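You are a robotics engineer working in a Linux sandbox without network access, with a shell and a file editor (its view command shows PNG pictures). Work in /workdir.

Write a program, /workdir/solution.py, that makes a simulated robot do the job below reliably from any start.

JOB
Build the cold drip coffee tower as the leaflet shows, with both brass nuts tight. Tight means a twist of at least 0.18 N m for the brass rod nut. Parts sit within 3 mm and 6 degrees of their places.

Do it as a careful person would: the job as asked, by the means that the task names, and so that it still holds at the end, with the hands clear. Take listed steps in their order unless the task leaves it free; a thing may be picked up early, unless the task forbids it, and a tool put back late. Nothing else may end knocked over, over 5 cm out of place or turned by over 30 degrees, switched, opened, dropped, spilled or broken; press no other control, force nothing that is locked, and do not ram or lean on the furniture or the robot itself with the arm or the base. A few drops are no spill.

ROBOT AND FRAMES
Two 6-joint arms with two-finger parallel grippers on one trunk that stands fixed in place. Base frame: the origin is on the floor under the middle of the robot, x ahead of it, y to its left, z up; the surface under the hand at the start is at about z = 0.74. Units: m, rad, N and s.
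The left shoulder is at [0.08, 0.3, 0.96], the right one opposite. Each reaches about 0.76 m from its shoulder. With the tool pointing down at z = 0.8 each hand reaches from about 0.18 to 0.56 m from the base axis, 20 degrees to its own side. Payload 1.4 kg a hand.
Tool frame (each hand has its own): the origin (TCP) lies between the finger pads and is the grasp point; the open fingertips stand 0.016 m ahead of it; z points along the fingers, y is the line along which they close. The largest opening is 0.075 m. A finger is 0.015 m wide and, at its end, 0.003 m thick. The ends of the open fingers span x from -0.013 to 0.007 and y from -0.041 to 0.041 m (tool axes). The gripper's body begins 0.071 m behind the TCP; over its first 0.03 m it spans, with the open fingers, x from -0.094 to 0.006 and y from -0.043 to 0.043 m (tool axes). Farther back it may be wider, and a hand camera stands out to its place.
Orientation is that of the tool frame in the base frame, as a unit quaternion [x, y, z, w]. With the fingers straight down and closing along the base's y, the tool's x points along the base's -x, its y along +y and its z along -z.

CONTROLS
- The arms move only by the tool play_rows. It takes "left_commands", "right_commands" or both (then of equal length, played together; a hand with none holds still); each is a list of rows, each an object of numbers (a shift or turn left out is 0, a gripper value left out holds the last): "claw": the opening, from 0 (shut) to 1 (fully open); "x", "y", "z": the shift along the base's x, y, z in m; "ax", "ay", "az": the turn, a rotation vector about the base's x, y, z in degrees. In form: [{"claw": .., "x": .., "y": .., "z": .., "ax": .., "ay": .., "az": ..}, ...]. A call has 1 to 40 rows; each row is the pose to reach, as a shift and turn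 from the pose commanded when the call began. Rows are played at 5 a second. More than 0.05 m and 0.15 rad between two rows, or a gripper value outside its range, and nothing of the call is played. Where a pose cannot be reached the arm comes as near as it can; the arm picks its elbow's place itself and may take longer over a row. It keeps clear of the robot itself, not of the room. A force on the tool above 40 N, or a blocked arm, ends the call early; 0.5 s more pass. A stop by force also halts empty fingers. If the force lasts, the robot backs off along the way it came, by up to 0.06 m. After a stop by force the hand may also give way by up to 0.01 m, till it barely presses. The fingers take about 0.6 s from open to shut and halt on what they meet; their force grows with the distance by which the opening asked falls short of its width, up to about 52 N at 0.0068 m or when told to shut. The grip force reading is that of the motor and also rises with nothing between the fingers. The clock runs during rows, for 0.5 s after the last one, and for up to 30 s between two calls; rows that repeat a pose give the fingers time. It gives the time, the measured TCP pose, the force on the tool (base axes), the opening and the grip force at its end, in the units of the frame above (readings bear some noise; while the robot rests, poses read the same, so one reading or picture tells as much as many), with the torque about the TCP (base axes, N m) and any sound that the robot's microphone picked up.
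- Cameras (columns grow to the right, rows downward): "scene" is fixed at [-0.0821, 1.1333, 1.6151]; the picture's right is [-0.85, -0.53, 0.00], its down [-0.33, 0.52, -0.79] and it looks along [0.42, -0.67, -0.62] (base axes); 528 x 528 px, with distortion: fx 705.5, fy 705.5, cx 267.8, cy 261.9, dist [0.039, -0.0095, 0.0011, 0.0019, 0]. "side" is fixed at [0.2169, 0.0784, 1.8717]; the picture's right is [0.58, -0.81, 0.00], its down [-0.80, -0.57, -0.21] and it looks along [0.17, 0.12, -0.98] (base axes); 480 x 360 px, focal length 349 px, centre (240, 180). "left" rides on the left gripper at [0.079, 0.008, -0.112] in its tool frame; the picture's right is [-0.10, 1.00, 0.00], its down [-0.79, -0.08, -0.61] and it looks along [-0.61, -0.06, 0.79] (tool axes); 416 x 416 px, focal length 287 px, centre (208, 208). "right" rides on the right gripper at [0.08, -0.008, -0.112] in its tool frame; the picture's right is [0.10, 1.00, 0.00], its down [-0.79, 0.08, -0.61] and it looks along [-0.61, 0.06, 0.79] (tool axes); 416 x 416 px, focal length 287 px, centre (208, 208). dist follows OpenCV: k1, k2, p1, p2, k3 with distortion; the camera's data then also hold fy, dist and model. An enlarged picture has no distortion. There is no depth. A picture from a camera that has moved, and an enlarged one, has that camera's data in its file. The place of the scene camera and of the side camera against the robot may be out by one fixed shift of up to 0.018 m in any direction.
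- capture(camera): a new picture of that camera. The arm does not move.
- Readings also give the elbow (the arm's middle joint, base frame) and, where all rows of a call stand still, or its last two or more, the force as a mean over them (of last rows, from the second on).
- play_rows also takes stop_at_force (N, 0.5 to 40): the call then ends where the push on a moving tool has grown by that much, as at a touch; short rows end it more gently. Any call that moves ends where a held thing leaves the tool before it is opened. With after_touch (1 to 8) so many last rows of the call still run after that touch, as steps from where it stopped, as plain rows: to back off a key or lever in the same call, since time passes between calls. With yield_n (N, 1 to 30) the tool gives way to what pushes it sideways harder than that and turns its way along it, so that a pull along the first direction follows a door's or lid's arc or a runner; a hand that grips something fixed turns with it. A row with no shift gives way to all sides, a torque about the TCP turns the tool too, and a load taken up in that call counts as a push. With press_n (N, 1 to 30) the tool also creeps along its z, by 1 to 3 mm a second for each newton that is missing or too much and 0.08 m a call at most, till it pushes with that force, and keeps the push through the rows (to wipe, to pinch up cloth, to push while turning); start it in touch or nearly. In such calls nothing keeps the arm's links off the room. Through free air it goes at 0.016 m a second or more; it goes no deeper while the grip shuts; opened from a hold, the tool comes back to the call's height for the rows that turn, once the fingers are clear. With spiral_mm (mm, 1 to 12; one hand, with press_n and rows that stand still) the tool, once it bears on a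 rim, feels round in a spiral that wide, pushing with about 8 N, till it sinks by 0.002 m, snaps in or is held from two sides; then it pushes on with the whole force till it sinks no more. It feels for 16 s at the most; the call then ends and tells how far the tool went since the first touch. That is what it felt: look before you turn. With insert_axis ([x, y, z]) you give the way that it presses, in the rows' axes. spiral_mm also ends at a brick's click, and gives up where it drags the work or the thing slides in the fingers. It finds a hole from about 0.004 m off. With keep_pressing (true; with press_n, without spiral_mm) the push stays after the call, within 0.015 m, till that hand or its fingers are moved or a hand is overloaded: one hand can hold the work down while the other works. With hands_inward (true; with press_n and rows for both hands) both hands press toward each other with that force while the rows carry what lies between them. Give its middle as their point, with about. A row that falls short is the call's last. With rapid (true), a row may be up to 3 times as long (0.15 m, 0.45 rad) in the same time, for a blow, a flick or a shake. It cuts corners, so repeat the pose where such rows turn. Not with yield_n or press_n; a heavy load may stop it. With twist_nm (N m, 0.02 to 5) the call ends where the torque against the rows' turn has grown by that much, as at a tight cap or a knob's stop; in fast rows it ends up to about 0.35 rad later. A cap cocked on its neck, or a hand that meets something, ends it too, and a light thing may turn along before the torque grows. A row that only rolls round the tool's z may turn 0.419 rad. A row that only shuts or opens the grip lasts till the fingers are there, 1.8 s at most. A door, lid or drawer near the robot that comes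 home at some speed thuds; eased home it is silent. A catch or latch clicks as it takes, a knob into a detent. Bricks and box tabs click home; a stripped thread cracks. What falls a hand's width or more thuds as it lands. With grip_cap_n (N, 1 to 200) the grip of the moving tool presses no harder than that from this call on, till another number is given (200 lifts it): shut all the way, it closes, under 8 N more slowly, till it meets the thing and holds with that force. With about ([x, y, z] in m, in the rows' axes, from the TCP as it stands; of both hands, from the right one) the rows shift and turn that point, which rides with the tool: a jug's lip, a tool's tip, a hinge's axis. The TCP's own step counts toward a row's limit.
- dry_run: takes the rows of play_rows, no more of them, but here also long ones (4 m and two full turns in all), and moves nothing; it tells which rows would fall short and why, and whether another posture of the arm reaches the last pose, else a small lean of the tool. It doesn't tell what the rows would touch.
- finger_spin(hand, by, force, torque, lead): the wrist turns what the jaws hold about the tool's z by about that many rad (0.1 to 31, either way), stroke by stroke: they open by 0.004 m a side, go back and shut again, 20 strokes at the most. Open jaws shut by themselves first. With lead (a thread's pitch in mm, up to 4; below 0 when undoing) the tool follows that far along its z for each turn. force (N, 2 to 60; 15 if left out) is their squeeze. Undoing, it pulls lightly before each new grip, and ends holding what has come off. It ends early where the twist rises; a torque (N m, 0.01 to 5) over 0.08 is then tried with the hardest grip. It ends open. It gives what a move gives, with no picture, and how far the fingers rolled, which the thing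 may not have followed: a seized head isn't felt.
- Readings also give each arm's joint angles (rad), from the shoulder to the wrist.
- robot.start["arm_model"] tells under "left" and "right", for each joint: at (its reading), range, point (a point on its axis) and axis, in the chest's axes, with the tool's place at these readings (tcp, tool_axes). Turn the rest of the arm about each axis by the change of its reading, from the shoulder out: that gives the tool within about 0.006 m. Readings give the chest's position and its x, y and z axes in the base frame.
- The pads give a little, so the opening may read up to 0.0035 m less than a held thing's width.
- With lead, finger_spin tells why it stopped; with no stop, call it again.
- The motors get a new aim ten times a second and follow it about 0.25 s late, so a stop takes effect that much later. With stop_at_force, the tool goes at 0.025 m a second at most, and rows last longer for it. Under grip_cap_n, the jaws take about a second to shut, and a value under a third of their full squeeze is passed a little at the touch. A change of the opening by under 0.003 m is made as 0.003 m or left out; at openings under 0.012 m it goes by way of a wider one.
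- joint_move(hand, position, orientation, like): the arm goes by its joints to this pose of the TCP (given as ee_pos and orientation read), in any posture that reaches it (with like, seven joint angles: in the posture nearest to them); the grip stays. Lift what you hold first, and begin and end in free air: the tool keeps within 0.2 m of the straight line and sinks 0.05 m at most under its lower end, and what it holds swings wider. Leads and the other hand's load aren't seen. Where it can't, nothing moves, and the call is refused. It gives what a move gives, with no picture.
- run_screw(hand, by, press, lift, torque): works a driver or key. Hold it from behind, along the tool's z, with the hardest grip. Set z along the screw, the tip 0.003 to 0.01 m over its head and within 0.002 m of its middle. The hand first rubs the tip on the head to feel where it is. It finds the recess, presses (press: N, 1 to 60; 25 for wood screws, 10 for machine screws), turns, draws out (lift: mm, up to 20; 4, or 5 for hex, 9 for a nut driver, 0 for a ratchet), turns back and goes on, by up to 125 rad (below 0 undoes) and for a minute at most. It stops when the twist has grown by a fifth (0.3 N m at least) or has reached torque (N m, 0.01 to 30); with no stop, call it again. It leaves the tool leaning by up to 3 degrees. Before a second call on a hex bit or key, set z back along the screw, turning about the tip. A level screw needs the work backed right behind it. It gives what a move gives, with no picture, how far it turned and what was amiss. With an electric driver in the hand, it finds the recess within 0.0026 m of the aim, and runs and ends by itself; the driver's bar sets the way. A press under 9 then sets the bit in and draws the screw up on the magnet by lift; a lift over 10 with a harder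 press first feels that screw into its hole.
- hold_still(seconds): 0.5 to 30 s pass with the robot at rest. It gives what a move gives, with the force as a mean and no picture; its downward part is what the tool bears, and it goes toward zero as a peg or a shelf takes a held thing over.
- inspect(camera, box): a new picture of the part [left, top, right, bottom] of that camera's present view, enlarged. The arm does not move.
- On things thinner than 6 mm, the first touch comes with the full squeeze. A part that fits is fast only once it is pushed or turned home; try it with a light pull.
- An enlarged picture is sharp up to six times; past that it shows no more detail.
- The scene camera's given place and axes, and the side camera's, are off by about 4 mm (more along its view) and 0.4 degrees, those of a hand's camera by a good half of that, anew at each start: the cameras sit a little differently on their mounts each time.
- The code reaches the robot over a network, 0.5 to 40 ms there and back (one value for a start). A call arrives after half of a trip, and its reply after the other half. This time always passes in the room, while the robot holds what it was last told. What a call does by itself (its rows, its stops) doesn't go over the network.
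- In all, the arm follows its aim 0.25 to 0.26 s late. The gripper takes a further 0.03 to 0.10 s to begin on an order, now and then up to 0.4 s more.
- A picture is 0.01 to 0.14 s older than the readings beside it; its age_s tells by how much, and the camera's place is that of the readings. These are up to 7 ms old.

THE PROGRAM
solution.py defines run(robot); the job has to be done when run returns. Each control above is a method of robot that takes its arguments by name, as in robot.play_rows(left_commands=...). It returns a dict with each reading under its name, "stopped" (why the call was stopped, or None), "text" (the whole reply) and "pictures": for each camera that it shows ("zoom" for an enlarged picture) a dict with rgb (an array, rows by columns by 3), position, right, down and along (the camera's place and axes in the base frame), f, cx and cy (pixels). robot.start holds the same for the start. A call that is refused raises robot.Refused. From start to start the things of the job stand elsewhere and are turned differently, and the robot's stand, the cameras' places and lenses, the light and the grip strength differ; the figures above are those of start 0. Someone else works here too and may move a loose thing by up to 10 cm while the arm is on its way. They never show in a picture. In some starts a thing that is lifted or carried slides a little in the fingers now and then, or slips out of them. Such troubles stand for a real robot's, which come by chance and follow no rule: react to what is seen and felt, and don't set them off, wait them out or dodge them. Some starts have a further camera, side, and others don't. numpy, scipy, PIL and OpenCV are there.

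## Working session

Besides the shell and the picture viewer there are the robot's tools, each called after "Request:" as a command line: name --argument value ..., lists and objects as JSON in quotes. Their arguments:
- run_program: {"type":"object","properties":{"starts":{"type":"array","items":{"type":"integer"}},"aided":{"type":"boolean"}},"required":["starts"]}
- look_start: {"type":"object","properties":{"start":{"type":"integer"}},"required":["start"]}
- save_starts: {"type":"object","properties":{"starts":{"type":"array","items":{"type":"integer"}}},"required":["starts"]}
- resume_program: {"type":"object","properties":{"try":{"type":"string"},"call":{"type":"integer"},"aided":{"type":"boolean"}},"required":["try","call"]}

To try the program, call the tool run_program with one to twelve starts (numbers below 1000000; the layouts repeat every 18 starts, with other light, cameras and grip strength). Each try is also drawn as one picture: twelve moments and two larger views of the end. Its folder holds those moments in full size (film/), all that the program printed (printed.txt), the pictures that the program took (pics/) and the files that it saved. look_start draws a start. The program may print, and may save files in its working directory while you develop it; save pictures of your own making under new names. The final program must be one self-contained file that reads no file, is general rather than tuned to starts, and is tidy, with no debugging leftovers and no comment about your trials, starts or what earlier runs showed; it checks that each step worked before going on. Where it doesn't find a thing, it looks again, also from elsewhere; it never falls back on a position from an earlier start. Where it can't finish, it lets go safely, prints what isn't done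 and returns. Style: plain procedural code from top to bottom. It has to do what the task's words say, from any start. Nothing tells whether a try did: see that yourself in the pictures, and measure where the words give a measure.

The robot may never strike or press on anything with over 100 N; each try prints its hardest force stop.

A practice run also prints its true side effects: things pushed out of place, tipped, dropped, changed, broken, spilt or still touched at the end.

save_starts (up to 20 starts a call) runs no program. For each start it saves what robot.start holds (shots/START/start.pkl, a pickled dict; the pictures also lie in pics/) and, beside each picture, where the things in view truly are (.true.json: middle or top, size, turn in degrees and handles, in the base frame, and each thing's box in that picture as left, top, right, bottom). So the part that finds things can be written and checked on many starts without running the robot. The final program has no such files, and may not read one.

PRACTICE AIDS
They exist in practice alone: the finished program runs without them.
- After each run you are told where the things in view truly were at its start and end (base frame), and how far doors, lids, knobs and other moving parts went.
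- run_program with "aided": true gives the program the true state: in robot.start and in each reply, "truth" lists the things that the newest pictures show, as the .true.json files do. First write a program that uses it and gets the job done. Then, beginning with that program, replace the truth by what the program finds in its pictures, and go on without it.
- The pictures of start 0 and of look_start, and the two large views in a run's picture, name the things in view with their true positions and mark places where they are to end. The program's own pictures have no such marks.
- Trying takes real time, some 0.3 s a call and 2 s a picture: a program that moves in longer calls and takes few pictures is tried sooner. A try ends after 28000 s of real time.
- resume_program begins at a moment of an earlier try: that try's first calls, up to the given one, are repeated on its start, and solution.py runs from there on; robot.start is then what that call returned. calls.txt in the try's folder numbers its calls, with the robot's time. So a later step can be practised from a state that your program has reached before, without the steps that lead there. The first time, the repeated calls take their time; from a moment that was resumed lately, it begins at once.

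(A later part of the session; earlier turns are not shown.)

```bash
cd /workdir && wc -l src/* && cat src/70_grasp.py src/80_steps.py
```

```text
    82 src/10_head.py
   176 src/20_shapes.py
   359 src/30_vision.py
   147 src/40_arm.py
   142 src/45_body.py
   202 src/50_motion.py
   302 src/60_survey.py
   184 src/65_watch.py
   150 src/70_grasp.py
   265 src/80_steps.py
    97 src/85_nuts.py
    69 src/87_check.py
    98 src/90_run.py
  2273 total
# ---------------------------------------------------------------- choosing grasps

# For each kind: how high over its foot the fingertips end and how wide it is there (mm), and the squeeze (N).
GRIPS = {"mat": (3.5, 58, 20), "beaker": (35, 56, 25), "long": (76, 26, 48), "short": (50, 26, 48),
         "yoke": (2, 68, 48), "cup": (30, 54, 25), "sieve": (32, 12, 25), "spreader": (5, 56, 25),
         "nut": (3, 26, 25), "flask": (50, 56, 25), "valve": (88, 12, 48), "lid": (5.5, 58, 25)}
TILTS = np.r_[-24:42:7, 44:86:4] * DEG
HEADINGS = np.arange(0, 360, 6) * DEG


def grasps(kind, tilts=TILTS):
    """Tool poses in a part's own frame, by tilt and heading."""
    heights = (GRIPS[kind][0] + 5 * (np.cos(tilts) + np.abs(np.sin(tilts)))) * MM
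    return np.array([[tool_pose(UP * height, heading, tilt) @ pose(np.eye(3), -PAD) for heading in HEADINGS]
                     for height, tilt in zip(heights, tilts)])


def wide_opening(kind):
    return min(FULL_OPENING, (GRIPS[kind][1] + 20) * MM)


def narrow_opening(kind):
    return min(FULL_OPENING, (GRIPS[kind][1] + 10) * MM)


def strain(hand, tools, drop, lift, opening, things):
    """How awkward it is to bring the tool down from lift over each pose, to it or to a height of up
    to drop over it; infinite where it can't be done. Returns the costs for some such heights, and these."""
    ends = drop * np.array([1, 0.7, 0.45, 0.2, 0] if drop else [0])
    room, free, elbow, costs = np.inf, 0.04, np.inf, []
    for z in np.r_[np.linspace(lift, drop + 0.012, 3), ends]:
        links = solve_joints(hand, shifted(tools, UP * z))
        room, elbow = np.minimum(room, joint_room(hand, links)), np.minimum(elbow, links[..., 2])
        free = np.where(room > 0.03, free, 0.0)
        free[free > MM] = np.minimum(free[free > MM], clearance(hand, links[free > MM], opening, things))
        cost = 0.1 / room.clip(0.03) + 4 * MM / free.clip(MM)
        cost += 11 * (0.95 - elbow).clip(0) ** 2 + 25 * (STEADY_ELBOW - elbow).clip(0)
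        costs.append(np.where(free > MM, cost + links[..., 4:] ** 2 @ [1, 0.15] + 4 * np.sqrt(z) + 80 * z, np.inf))
    return np.array(costs[3:]), ends


def strain_at(hand, part, T, drop, lift, opening):
    things = without(THINGS, part) + [dict(part, T=T)]
    costs = strain(hand, T @ grasps(part["kind"]), drop, lift, opening, things)[0]
    return costs.min(0) + 0.5 * (TILTS[:, None] - 0.3) ** 2


def taking_strain(hand, part, T):
    """The strain of each grasp on a part that stands at T; grasps like those that failed cost more."""
    kind = part["kind"]
    alike = [np.linalg.norm((T @ grasps(kind) - tool) * [1, 1, 1, 10], axis=(2, 3)) < 0.6 for tool in part.get("failed", [])]
    return strain_at(hand, part, T, 0, hover_height(kind), wide_opening(kind)) + 2 * sum(alike)


def over_stroke(costs, angle):
    """For each heading, the worst cost along a clockwise turn by this angle."""
    return np.max([np.roll(costs, k, -1) for k in range(round(angle / HEADINGS[1]) + 1)], 0)


def best_grasp(kind, taking, leaving):
    """The cost and index of the best grasp for both ends of a move. Only the yoke's heading carries over."""
    if kind == "yoke":
        total = taking + np.minimum(leaving, np.roll(leaving, len(HEADINGS) // 2, 1))
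    else:
        total = taking + leaving.min(1, keepdims=True)
    return total.min(), np.unravel_index(total.argmin(), total.shape)


def hover_height(kind):
    return max(0.04, SHAPES[kind]["height"] - GRIPS[kind][0] * MM + 0.02)


def free_spots(part, hands):
    """Poses on the table, in front of the base and beside it, where the part would stand well clear of all else;
    those that are handiest for the hands come first."""
    base, form = the("base")["T"][:3, 3], SHAPES[part["kind"]]
    spots = np.array([upright(base[0] + x, base[1] + y, TABLE, RANDOM.uniform(0, 2 * np.pi))
                      for x in np.arange(form["radius"] - 0.215, 0.13, 0.035) for y in np.arange(-0.45, 0.46, 0.035)
                      if x < -0.1 or abs(y) > 0.2])
    spots = spots[room_around(apply_each(spots, form["points"][::7]), 0.0, without(surroundings(), part)) > 0.03]
    reaches = np.array([np.linalg.norm((spots - ARMS[hand]["mount"])[:, :2, 3], axis=1) for hand in hands])
    return spots[np.argsort(np.abs(reaches - 0.42).max(0) + RANDOM.uniform(0, 0.1, len(spots)))]


def plan_move(part, place):
    """The hand and grasp with which to take a part, and where to bring it: to its place if one grasp
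    serves both ends, else to a spot on the table where it can be taken anew. None if there is no way."""
    kind = part["kind"]
    taking = {hand: taking_strain(hand, part, part["T"]) for hand in HANDS}
    leaving = {hand: over_stroke(strain_at(hand, part, pose_of(place), place["drop"], place["over"] + 0.02,
                                           narrow_opening(kind)), place["turn"]) for hand in HANDS}
    takers, leavers = ([hand for hand in HANDS if np.isfinite(costs[hand].min())] for costs in (taking, leaving))
    if not (takers and leavers):
        return None
    cost, index, hand = min(best_grasp(kind, taking[hand], leaving[hand]) + (hand,) for hand in HANDS)
    plans = [(cost, hand, grasps(kind)[index], place)]
    if cost > 2.5 + sum(min(costs[hand].min() for hand in HANDS) for costs in (taking, leaving)):
        for T in free_spots(part, [min(HANDS, key=lambda h: costs[h].min()) for costs in (taking, leaving)])[:20]:
            between = {hand: taking_strain(hand, part, T) for hand in {*takers, *leavers}}
            cost, index, hand = min(best_grasp(kind, taking[hand], between[hand]) + (hand,) for hand in takers)
            cost += min(best_grasp(kind, between[h], leaving[h])[0] for h in leavers)
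            if np.isfinite(cost):
                plans.append((cost + 1.5, hand, grasps(kind)[index], table_place(T)))
            if len(plans) == 5:
                break
    cost, *plan = min(plans, key=lambda plan: plan[0])
    return plan if np.isfinite(cost) else None


def slope_cost(tools):
    """Fingers that close on a sloping line would catch under a round part."""
    return 40 * tools[..., 2, 1] ** 2


def plan_righting(part):
    """The hand and grasp with which to take a toppled part, and a place on the table where it is let go:
    upright if that can be done, else on its side, or tipped so far that it sinks onto its foot. None if there is no way."""
    kind = part["kind"]
    lift, opening, tools = hover_height(kind), wide_opening(kind), grasps(kind, np.arange(-148, 149, 4) * DEG)
    takes = part["T"] @ tools
    takes[..., 2, 3] += (TABLE + 9 * MM - apply_each(takes, PAD[None])[..., 0, 2]).clip(0)
    taking = {hand: strain(hand, takes, 0, lift, opening, THINGS)[0][0] + slope_cost(takes) for hand in HANDS}
    for lean, drop in ((0, 4.5 * MM), (TOPPLED[kind][0], 4.5 * MM) if kind in TOPPLED else (65, 0.03)):
        plans = [(np.inf,)]
        for hand in [hand for hand in HANDS if np.isfinite(taking[hand].min())]:
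            rows = np.isfinite(taking[hand].min(1))
            for spot in free_spots(part, [hand])[:6]:
                poses = np.array([resting(kind, *spot[:2, 3], yaw, lean * DEG) @ upright(0, 0, 0, spin)
                                  for yaw in HEADINGS for spin in (0, np.pi)])
                leaving = strain(hand, poses @ tools[rows, :1], drop, lift + drop, opening, without(THINGS, part))[0].min(0)
                # With its foot away from the robot, a lying part is easiest to stand up.
                leaving += 2 * poses[:, :3, 2] @ turn(UP * bearing(hand, spot[:3, 3]))[:, 0] * (kind in TOPPLED)
                cost, index = best_grasp(kind, taking[hand][rows], leaving)
                plans.append((cost, hand, inverse(part["T"]) @ takes[rows][index],
                              table_place(poses[leaving[index[0]].argmin()], drop)))
        cost, *plan = min(plans, key=lambda plan: plan[0])
        if np.isfinite(cost):
            return plan
    return None


def table_place(T, drop=4.5 * MM):
    return {"T": T, "gate": 0.0, "over": drop + 0.01, "drop": drop, "turn": 0.0, "leeway": 6 * MM}


def pose_of(place):
    """A place on the tower goes with the part that it lies on."""
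    return place["on"]["T"] @ inverse(place["on"]["seat"]) @ place["seat"] if "seat" in place else place["T"]


# ---------------------------------------------------------------- taking and placing

def holding(hand):
    """Tells whether the hand still has its part; if not, that part counts as lost."""
    arm = ARMS[hand]
    if arm["held"] and arm["opening"] < 0.35 * GRIPS[arm["held"]["kind"]][1] * MM:
        arm["held"].update(lost=True, fallen=True)
        arm["held"] = None
    return arm["held"] is not None


def reach_for(robot, hand, part, grasp):
    """Brings the hand down to a pose on a part, guided by its camera. Tells whether it got there,
    and by how much the hand truly stands off its reckoned place."""
    kind, expected, pad = part["kind"], part["T"], pose(np.eye(3), PAD)
    views = watch(robot, part, middle_of(part), 0.16)
    moved = notice_moves(views, expected[:3, 3])
    for height in (SHAPES[kind]["height"] - (GRIPS[kind][0] - 8) * MM, 0.0):
        # The second, grazing view may show no more than half of a glossy part's outline.
        if not refit(views, part, on_table(part, 5)) and (height or support(views, part, surroundings())[0] < 0.4):
            part["lost"] = True
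        error = arm_error(views, hand, middle_of(part))
        target = shifted(part["T"] @ grasp, -error)
        if part.get("lost") or moved or np.linalg.norm(twist_between(expected, part["T"]) * [1, 1, 1, 0, 0, 0.1]) > 0.01:
            return False, error
        if height:
            glide(robot, hand, shifted(target, UP * height))
            views = [take_view(robot, hand)]
    if not poise(robot, hand, pad, target @ pad, 5 * MM, 1.1 * MM):
        return False, error
    dip(robot, hand, PAD, apply(target, PAD)[2])
    return apply(tool_now(hand), PAD)[2] < apply(target, PAD)[2] + 3 * MM, error


def pick(robot, hand, part, grasp):
    """Takes a part up. Tells whether the hand then holds it."""
    arm, kind = ARMS[hand], part["kind"]
    over = shifted(part["T"] @ grasp, UP * hover_height(kind))
    if not travel(robot, hand, solve_joints(hand, over), wide_opening(kind)):
        return False
    there, error = reach_for(robot, hand, part, grasp)
    if there:
        set_opening(robot, hand, 0, GRIPS[kind][2])
        arm["held"], arm["grip"] = part, inverse(tool_now(hand)) @ shifted(part["T"], -error)
        arm["grip"][1, 3] = 0
    glide(robot, hand, shifted(tool_now(hand), UP * (over - tool_now(hand))[2, 3]), 0.01, free=False)
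    return holding(hand)


def sight_load(robot, hand, centre, slide=0.2):
    """Measures how the held part lies against the things round centre. Tells from how many sides it was seen."""
    arm = ARMS[hand]
    part = arm["held"]
    sides = examine(robot, part, centre, slide)[1]
    if sides:
        arm["grip"] = inverse(tool_now(hand)) @ part["T"]
    part["T"] = tool_now(hand) @ arm["grip"]
    return sides


def bring_observer(robot, hand, centre, attempt):
    """Has the idle hand's camera look at centre from the working hand's side."""
    sight = centre - lens_now(hand)["T"][:3, 3]
    aside, elevation = ((75, 25), (45, 20), (110, 35))[attempt % 3]
    look_at(robot, OTHER[hand], centre, np.arctan2(sight[1], sight[0]) + SIDE[hand] * aside * DEG, elevation * DEG)


def plan_placing(hand, place):
    """The easiest of the turns that the held part may have at its place, and how far over that it is let go."""
    part = ARMS[hand]["held"]
    turns = np.array([upright(0, 0, 0, yaw) for yaw in ((0, np.pi) if part["kind"] == "yoke" else HEADINGS)])
    tools = pose_of(place) @ turns @ inverse(ARMS[hand]["grip"])
    costs, drops = strain(hand, tools, place["drop"], place["over"] + 0.015, narrow_opening(part["kind"]), without(THINGS, part))
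    costs = over_stroke(costs + slope_cost(tools), place["turn"])
    level, index = np.unravel_index(costs.argmin(), costs.shape)
    return turns[index] if np.isfinite(costs.min()) else None, drops[level]


def line_up(robot, hand, place, turned, attempt):
    """Brings the held part just over the mouth of its fit, till it is seen to be on course.
    Later attempts aim a little aside. Returns the part's goal, or None."""
    arm = ARMS[hand]
    part = arm["held"]
    aside = 1.2 * MM * (attempt > 1) * turn(UP * 2.4 * attempt)[0]
    above = shifted(pose_of(place) @ turned, UP * (place["over"] + 0.02)) @ inverse(arm["grip"])
    if not (travel(robot, hand, solve_joints(hand, above)) and holding(hand)):
        return None
    centre = pose_of(place)[:3, 3] + UP * place["over"]
    vantages = [0, 1, 2] if "seat" in place else []
    if vantages and not can_see(OTHER[hand], part):
        bring_observer(robot, hand, centre, vantages.pop(0))
    for look in range(7):
        sides = sight_load(robot, hand, centre, 1.0 if attempt and not look else 0.2)
        while sides < 2 and vantages:
            bring_observer(robot, hand, centre, vantages.pop(0))
            sides = sight_load(robot, hand, centre)
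        goal = shifted(pose_of(place) @ turned, aside)
        over, mouth = (shifted(goal, UP * place[level]) for level in ("over", "gate"))
        miss = course(hand, arm["grip"], over)[1]
        if not (holding(hand) and (sides or "seat" not in place)) or np.linalg.norm(miss * [1, 1, 0, 0.1, 0.1, 0.1]) > 0.035:
            break
        miss *= [1, 1, 0, 0.012, 0.012, 0.06 * (part["kind"] == "yoke")]
        if look and np.linalg.norm(miss) < place["leeway"] * (0.9 + look / 8):
            ready = place["gate"] in (0, place["over"]) or poise(robot, hand, arm["grip"], mouth, 6 * MM, place["leeway"] / 2)
            return goal if ready and holding(hand) else None
        if not (poise(robot, hand, arm["grip"], over, 7 * MM, place["leeway"] / 2) and holding(hand)):
            break
    return None


def press(robot, hand, depth):
    """Pushes straight down, 3 N harder at a time, till the tool has sunk by depth. Then it eases off."""
    arm, start = ARMS[hand], tool_now(hand)
    for force in range(3, 28, 3):
        links = solve_joints(hand, shifted(start, UP * (tool_now(hand) - start)[2, 3]))
        push = -3 * jacobian(frames_at(hand, links), start[:3, 3])[2] / STIFFNESS
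        done = play(robot, hand, [arm["aim"] + links - links_now(hand) + push] * 3)
        gained = (start - tool_now(hand))[2, 3] - force * FLEX
        if gained > depth or not (done and holding(hand)):
            break
    glide(robot, hand, shifted(start, -UP * gained), free=False)


def lower(robot, hand, goal, gate, drop):
    """Lowers the held part through the mouth of its fit, to the height drop over its goal.
    Tells whether it is there, or at least so deep in its fit that it can't miss its seat."""
    arm = ARMS[hand]
    part, grip = arm["held"], arm["grip"]
    foot, floor = grip[:3, 3], goal[2, 3] + drop
    entered = gate - drop <= 7 * MM or dip(robot, hand, foot, goal[2, 3] + gate - 7 * MM, 2.5 * MM)
    if part["kind"] in ("valve", "sieve") and gate:
        # A plug may sit tight in its vessel's neck.
        dip(robot, hand, foot, floor, MM)
        home = min(floor + 3.5 * MM, goal[2, 3] + gate - 6 * MM)
        for _ in range(2):
            if holding(hand) and home < part["T"][2, 3] < goal[2, 3] + gate:
                press(robot, hand, part["T"][2, 3] - home + 1.5 * MM)
        return holding(hand) and part["T"][2, 3] < home + 2 * MM
    if not entered:
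        return False
    if part["kind"] in ("long", "short"):
        # In a light grip, a spindle follows its rod instead of binding on it.
        set_opening(robot, hand, 0, 12)
    forget_friction(hand)
    stalls = 0
    while part["T"][2, 3] > floor + 12 * MM and stalls < 3 and holding(hand):
        z = max(part["T"][2, 3] - 0.03, floor + 5 * MM)
        glide(robot, hand, shifted(goal, UP * (z - goal[2, 3])) @ inverse(grip), 0.006, free=False)
        stalls += int((part["T"][2, 3] - z) / (7 * MM))
    if part["T"][2, 3] < floor + 15 * MM:
        dip(robot, hand, foot, floor, MM)
    return holding(hand) and part["T"][2, 3] < floor + np.clip(0.4 * (gate - drop), 2.5 * MM, 0.025)


def ease_off(robot, hand, opening):
    """Takes the strain out of the arm, and opens the hand."""
    play(robot, hand, [ARMS[hand]["gears"]])
    set_opening(robot, hand, opening)


def withdraw(robot, hand, place):
    """Draws the held part up out of its fit, with no more than a light pull. Tells whether it came free."""
    part, tool, seat, gain = ARMS[hand]["held"], tool_now(hand), pose_of(place)[:3, 3], np.inf
    near = np.linalg.norm(part["T"][:2, 3] - seat[:2]) < 0.02
    while near and gain > 5 * MM and part["T"][2, 3] < seat[2] + place["over"] + 8 * MM and holding(hand):
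        z = tool_now(hand)[2, 3]
        glide(robot, hand, shifted(tool, UP * (z + 0.015 - tool[2, 3])), 0.01, free=False)
        gain = tool_now(hand)[2, 3] - z
    return gain > 5 * MM or part["T"][2, 3] > seat[2] + place["gate"] + 5 * MM


def let_go(robot, hand, place, drop):
    """Leaves the held part in or over its place, and draws the hand up."""
    kind, ARMS[hand]["held"] = ARMS[hand]["held"]["kind"], None
    ease_off(robot, hand, narrow_opening(kind))
    lift = min(place["over"] - drop, TABLE + ROD_TOP + 0.03 - tool_now(hand)[2, 3])
    glide(robot, hand, shifted(tool_now(hand), UP * max(hover_height(kind), lift)), 0.012)


def put(robot, hand, place):
    """Sets the held part into a place and lets go. Tells whether it got that far."""
    part = ARMS[hand]["held"]
    withdraw(robot, hand, place)
    for attempt in range(4):
        turned, drop = plan_placing(hand, place) if holding(hand) else (None, 0.0)
        if turned is None:
            break
        goal = line_up(robot, hand, place, turned, attempt)
        home = goal is not None and lower(robot, hand, goal, place["gate"], drop)
        home = home and (not place["turn"] or start_thread(robot, hand, place))
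        # A part that has caught in its fit is left there: a harder pull would lift the tower.
        if home or (holding(hand) and not withdraw(robot, hand, place)):
            part["lost"] = part["fallen"] = "seat" not in place and (drop > 5 * MM or lean_of(pose_of(place)) > 1)
            let_go(robot, hand, place, drop)
            return True
    return False


def set_down(robot, hand):
    """Leaves the held part on a free spot of the table, upright if the grasp allows it.
    Tells whether the hand is then empty."""
    part = ARMS[hand]["held"]
    for lean, drop in ((0.0, 4.5 * MM), (0.0, 0.02), (np.pi / 2, 0.02), (np.pi, 0.02)):
        for T in free_spots(part, [hand])[:30]:
            if holding(hand):
                put(robot, hand, table_place(resting(part["kind"], *T[:2, 3], yaw_of(T), lean), drop))
    return not holding(hand)


def lift_nearer(robot, hand, part):
    """Pinches a part as little short of its middle as need be, and stands it nearer. Tells whether there was a way to try."""
    kind, heading = part["kind"], bearing(hand, middle_of(part))
    height, width, _ = GRIPS[kind]
    for short in np.arange(2, 6 + width / 4, 2):
        spot = part["T"][:3, 3] + turn(UP * heading) @ [-short * MM, 0, (height + 5) * MM]
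        tools = np.array([tool_pose(spot, heading, tilt * DEG) @ upright(*-PAD) for tilt in range(30, 90)])
        costs = strain(hand, tools, 0, hover_height(kind), wide_opening(kind), THINGS)[0][0]
        if np.isfinite(costs.min()):
            return not pick(robot, hand, part, inverse(part["T"]) @ tools[costs.argmin()]) or set_down(robot, hand)
    return False


def drag_nearer(robot, hand, part):
    """Drags a flat part toward the robot, with shut fingers in its hole. Tells whether there was a way to try."""
    heading = bearing(hand, middle_of(part))
    inward = -turn(UP * heading)[:, 0]
    spot = part["T"][:3, 3] + UP * (SHAPES[part["kind"]]["height"] + 5 * MM) + inward * 4 * MM
    tools = np.array([tool_pose(spot, heading + aside * DEG, tilt) @ upright(0, 0, 0, roll * DEG) @ upright(*-PAD)
                      for tilt in TILTS[8:] for aside in (-12, 0, 12) for roll in range(-105, 106, 15)])
    pull = inward * np.clip(np.linalg.norm((part["T"] - ARMS[hand]["mount"])[:2, 3]) - 0.66, 0.03, 0.08)
    costs = sum(strain(hand, shifted(tools, pull * share), 0, 0.03, 0.0, without(THINGS, part))[0][0] for share in (0, 0.5, 1))
    tool = tools[costs.argmin()]
    if np.isfinite(costs.min()) and travel(robot, hand, solve_joints(hand, shifted(tool, UP * 0.03)), 0.0):
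        if reach_for(robot, hand, part, inverse(part["T"]) @ tool)[0]:
            way = np.array([shifted(tool_now(hand), pull * share) for share in np.linspace(0, 1, 16)])
            follow(robot, hand, solve_joints(hand, way) + SHOULDER * 0.03, free=False)
            part["T"], part["lost"] = shifted(part["T"], pull), True
        glide(robot, hand, shifted(tool_now(hand), UP * 0.04), 0.01, free=False)
    return np.isfinite(costs.min())


def draw_nearer(robot, part):
    """Fetches a part that stands too far off for a proper grasp. Tells whether there was a way to try."""
    distance, hand = min((np.linalg.norm((part["T"] - ARMS[h]["mount"])[:2, 3]), h) for h in HANDS)
    fetch = drag_nearer if part["kind"] in ("lid", "yoke") else lift_nearer
    return distance > 0.62 and park(robot, OTHER[hand], middle_of(part)[None]) and fetch(robot, hand, part)


def seated(robot, hand, part, place):
    """Looks at a part that a hand has let go, in doubt from other sides too. Tells whether it sits in its place."""
    for attempt in range(3):
        if attempt:
            bring_observer(robot, hand, middle_of(part), attempt)
        part["T"] = upright(*pose_of(place)[:3, 3], yaw_of(part["T"]))
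        views, sides = examine(robot, part, middle_of(part), 0.6)
        ideal = dict(part, T=upright(*pose_of(place)[:3, 3], yaw_of(part["T"])))
        near = np.linalg.norm(middle_of(part) - middle_of(ideal)) < 2 * place["leeway"] and lean_of(part["T"]) < 4 * DEG
        shares = [support(views, thing, without(surroundings(), part))[0] for thing in (part, ideal)]
        if sides and (near or shares[1] > shares[0] - 0.08):
            part["lost"] = part["fallen"] = False
            return True
    part["lost"] = part["fallen"] = not sides
    return False
```

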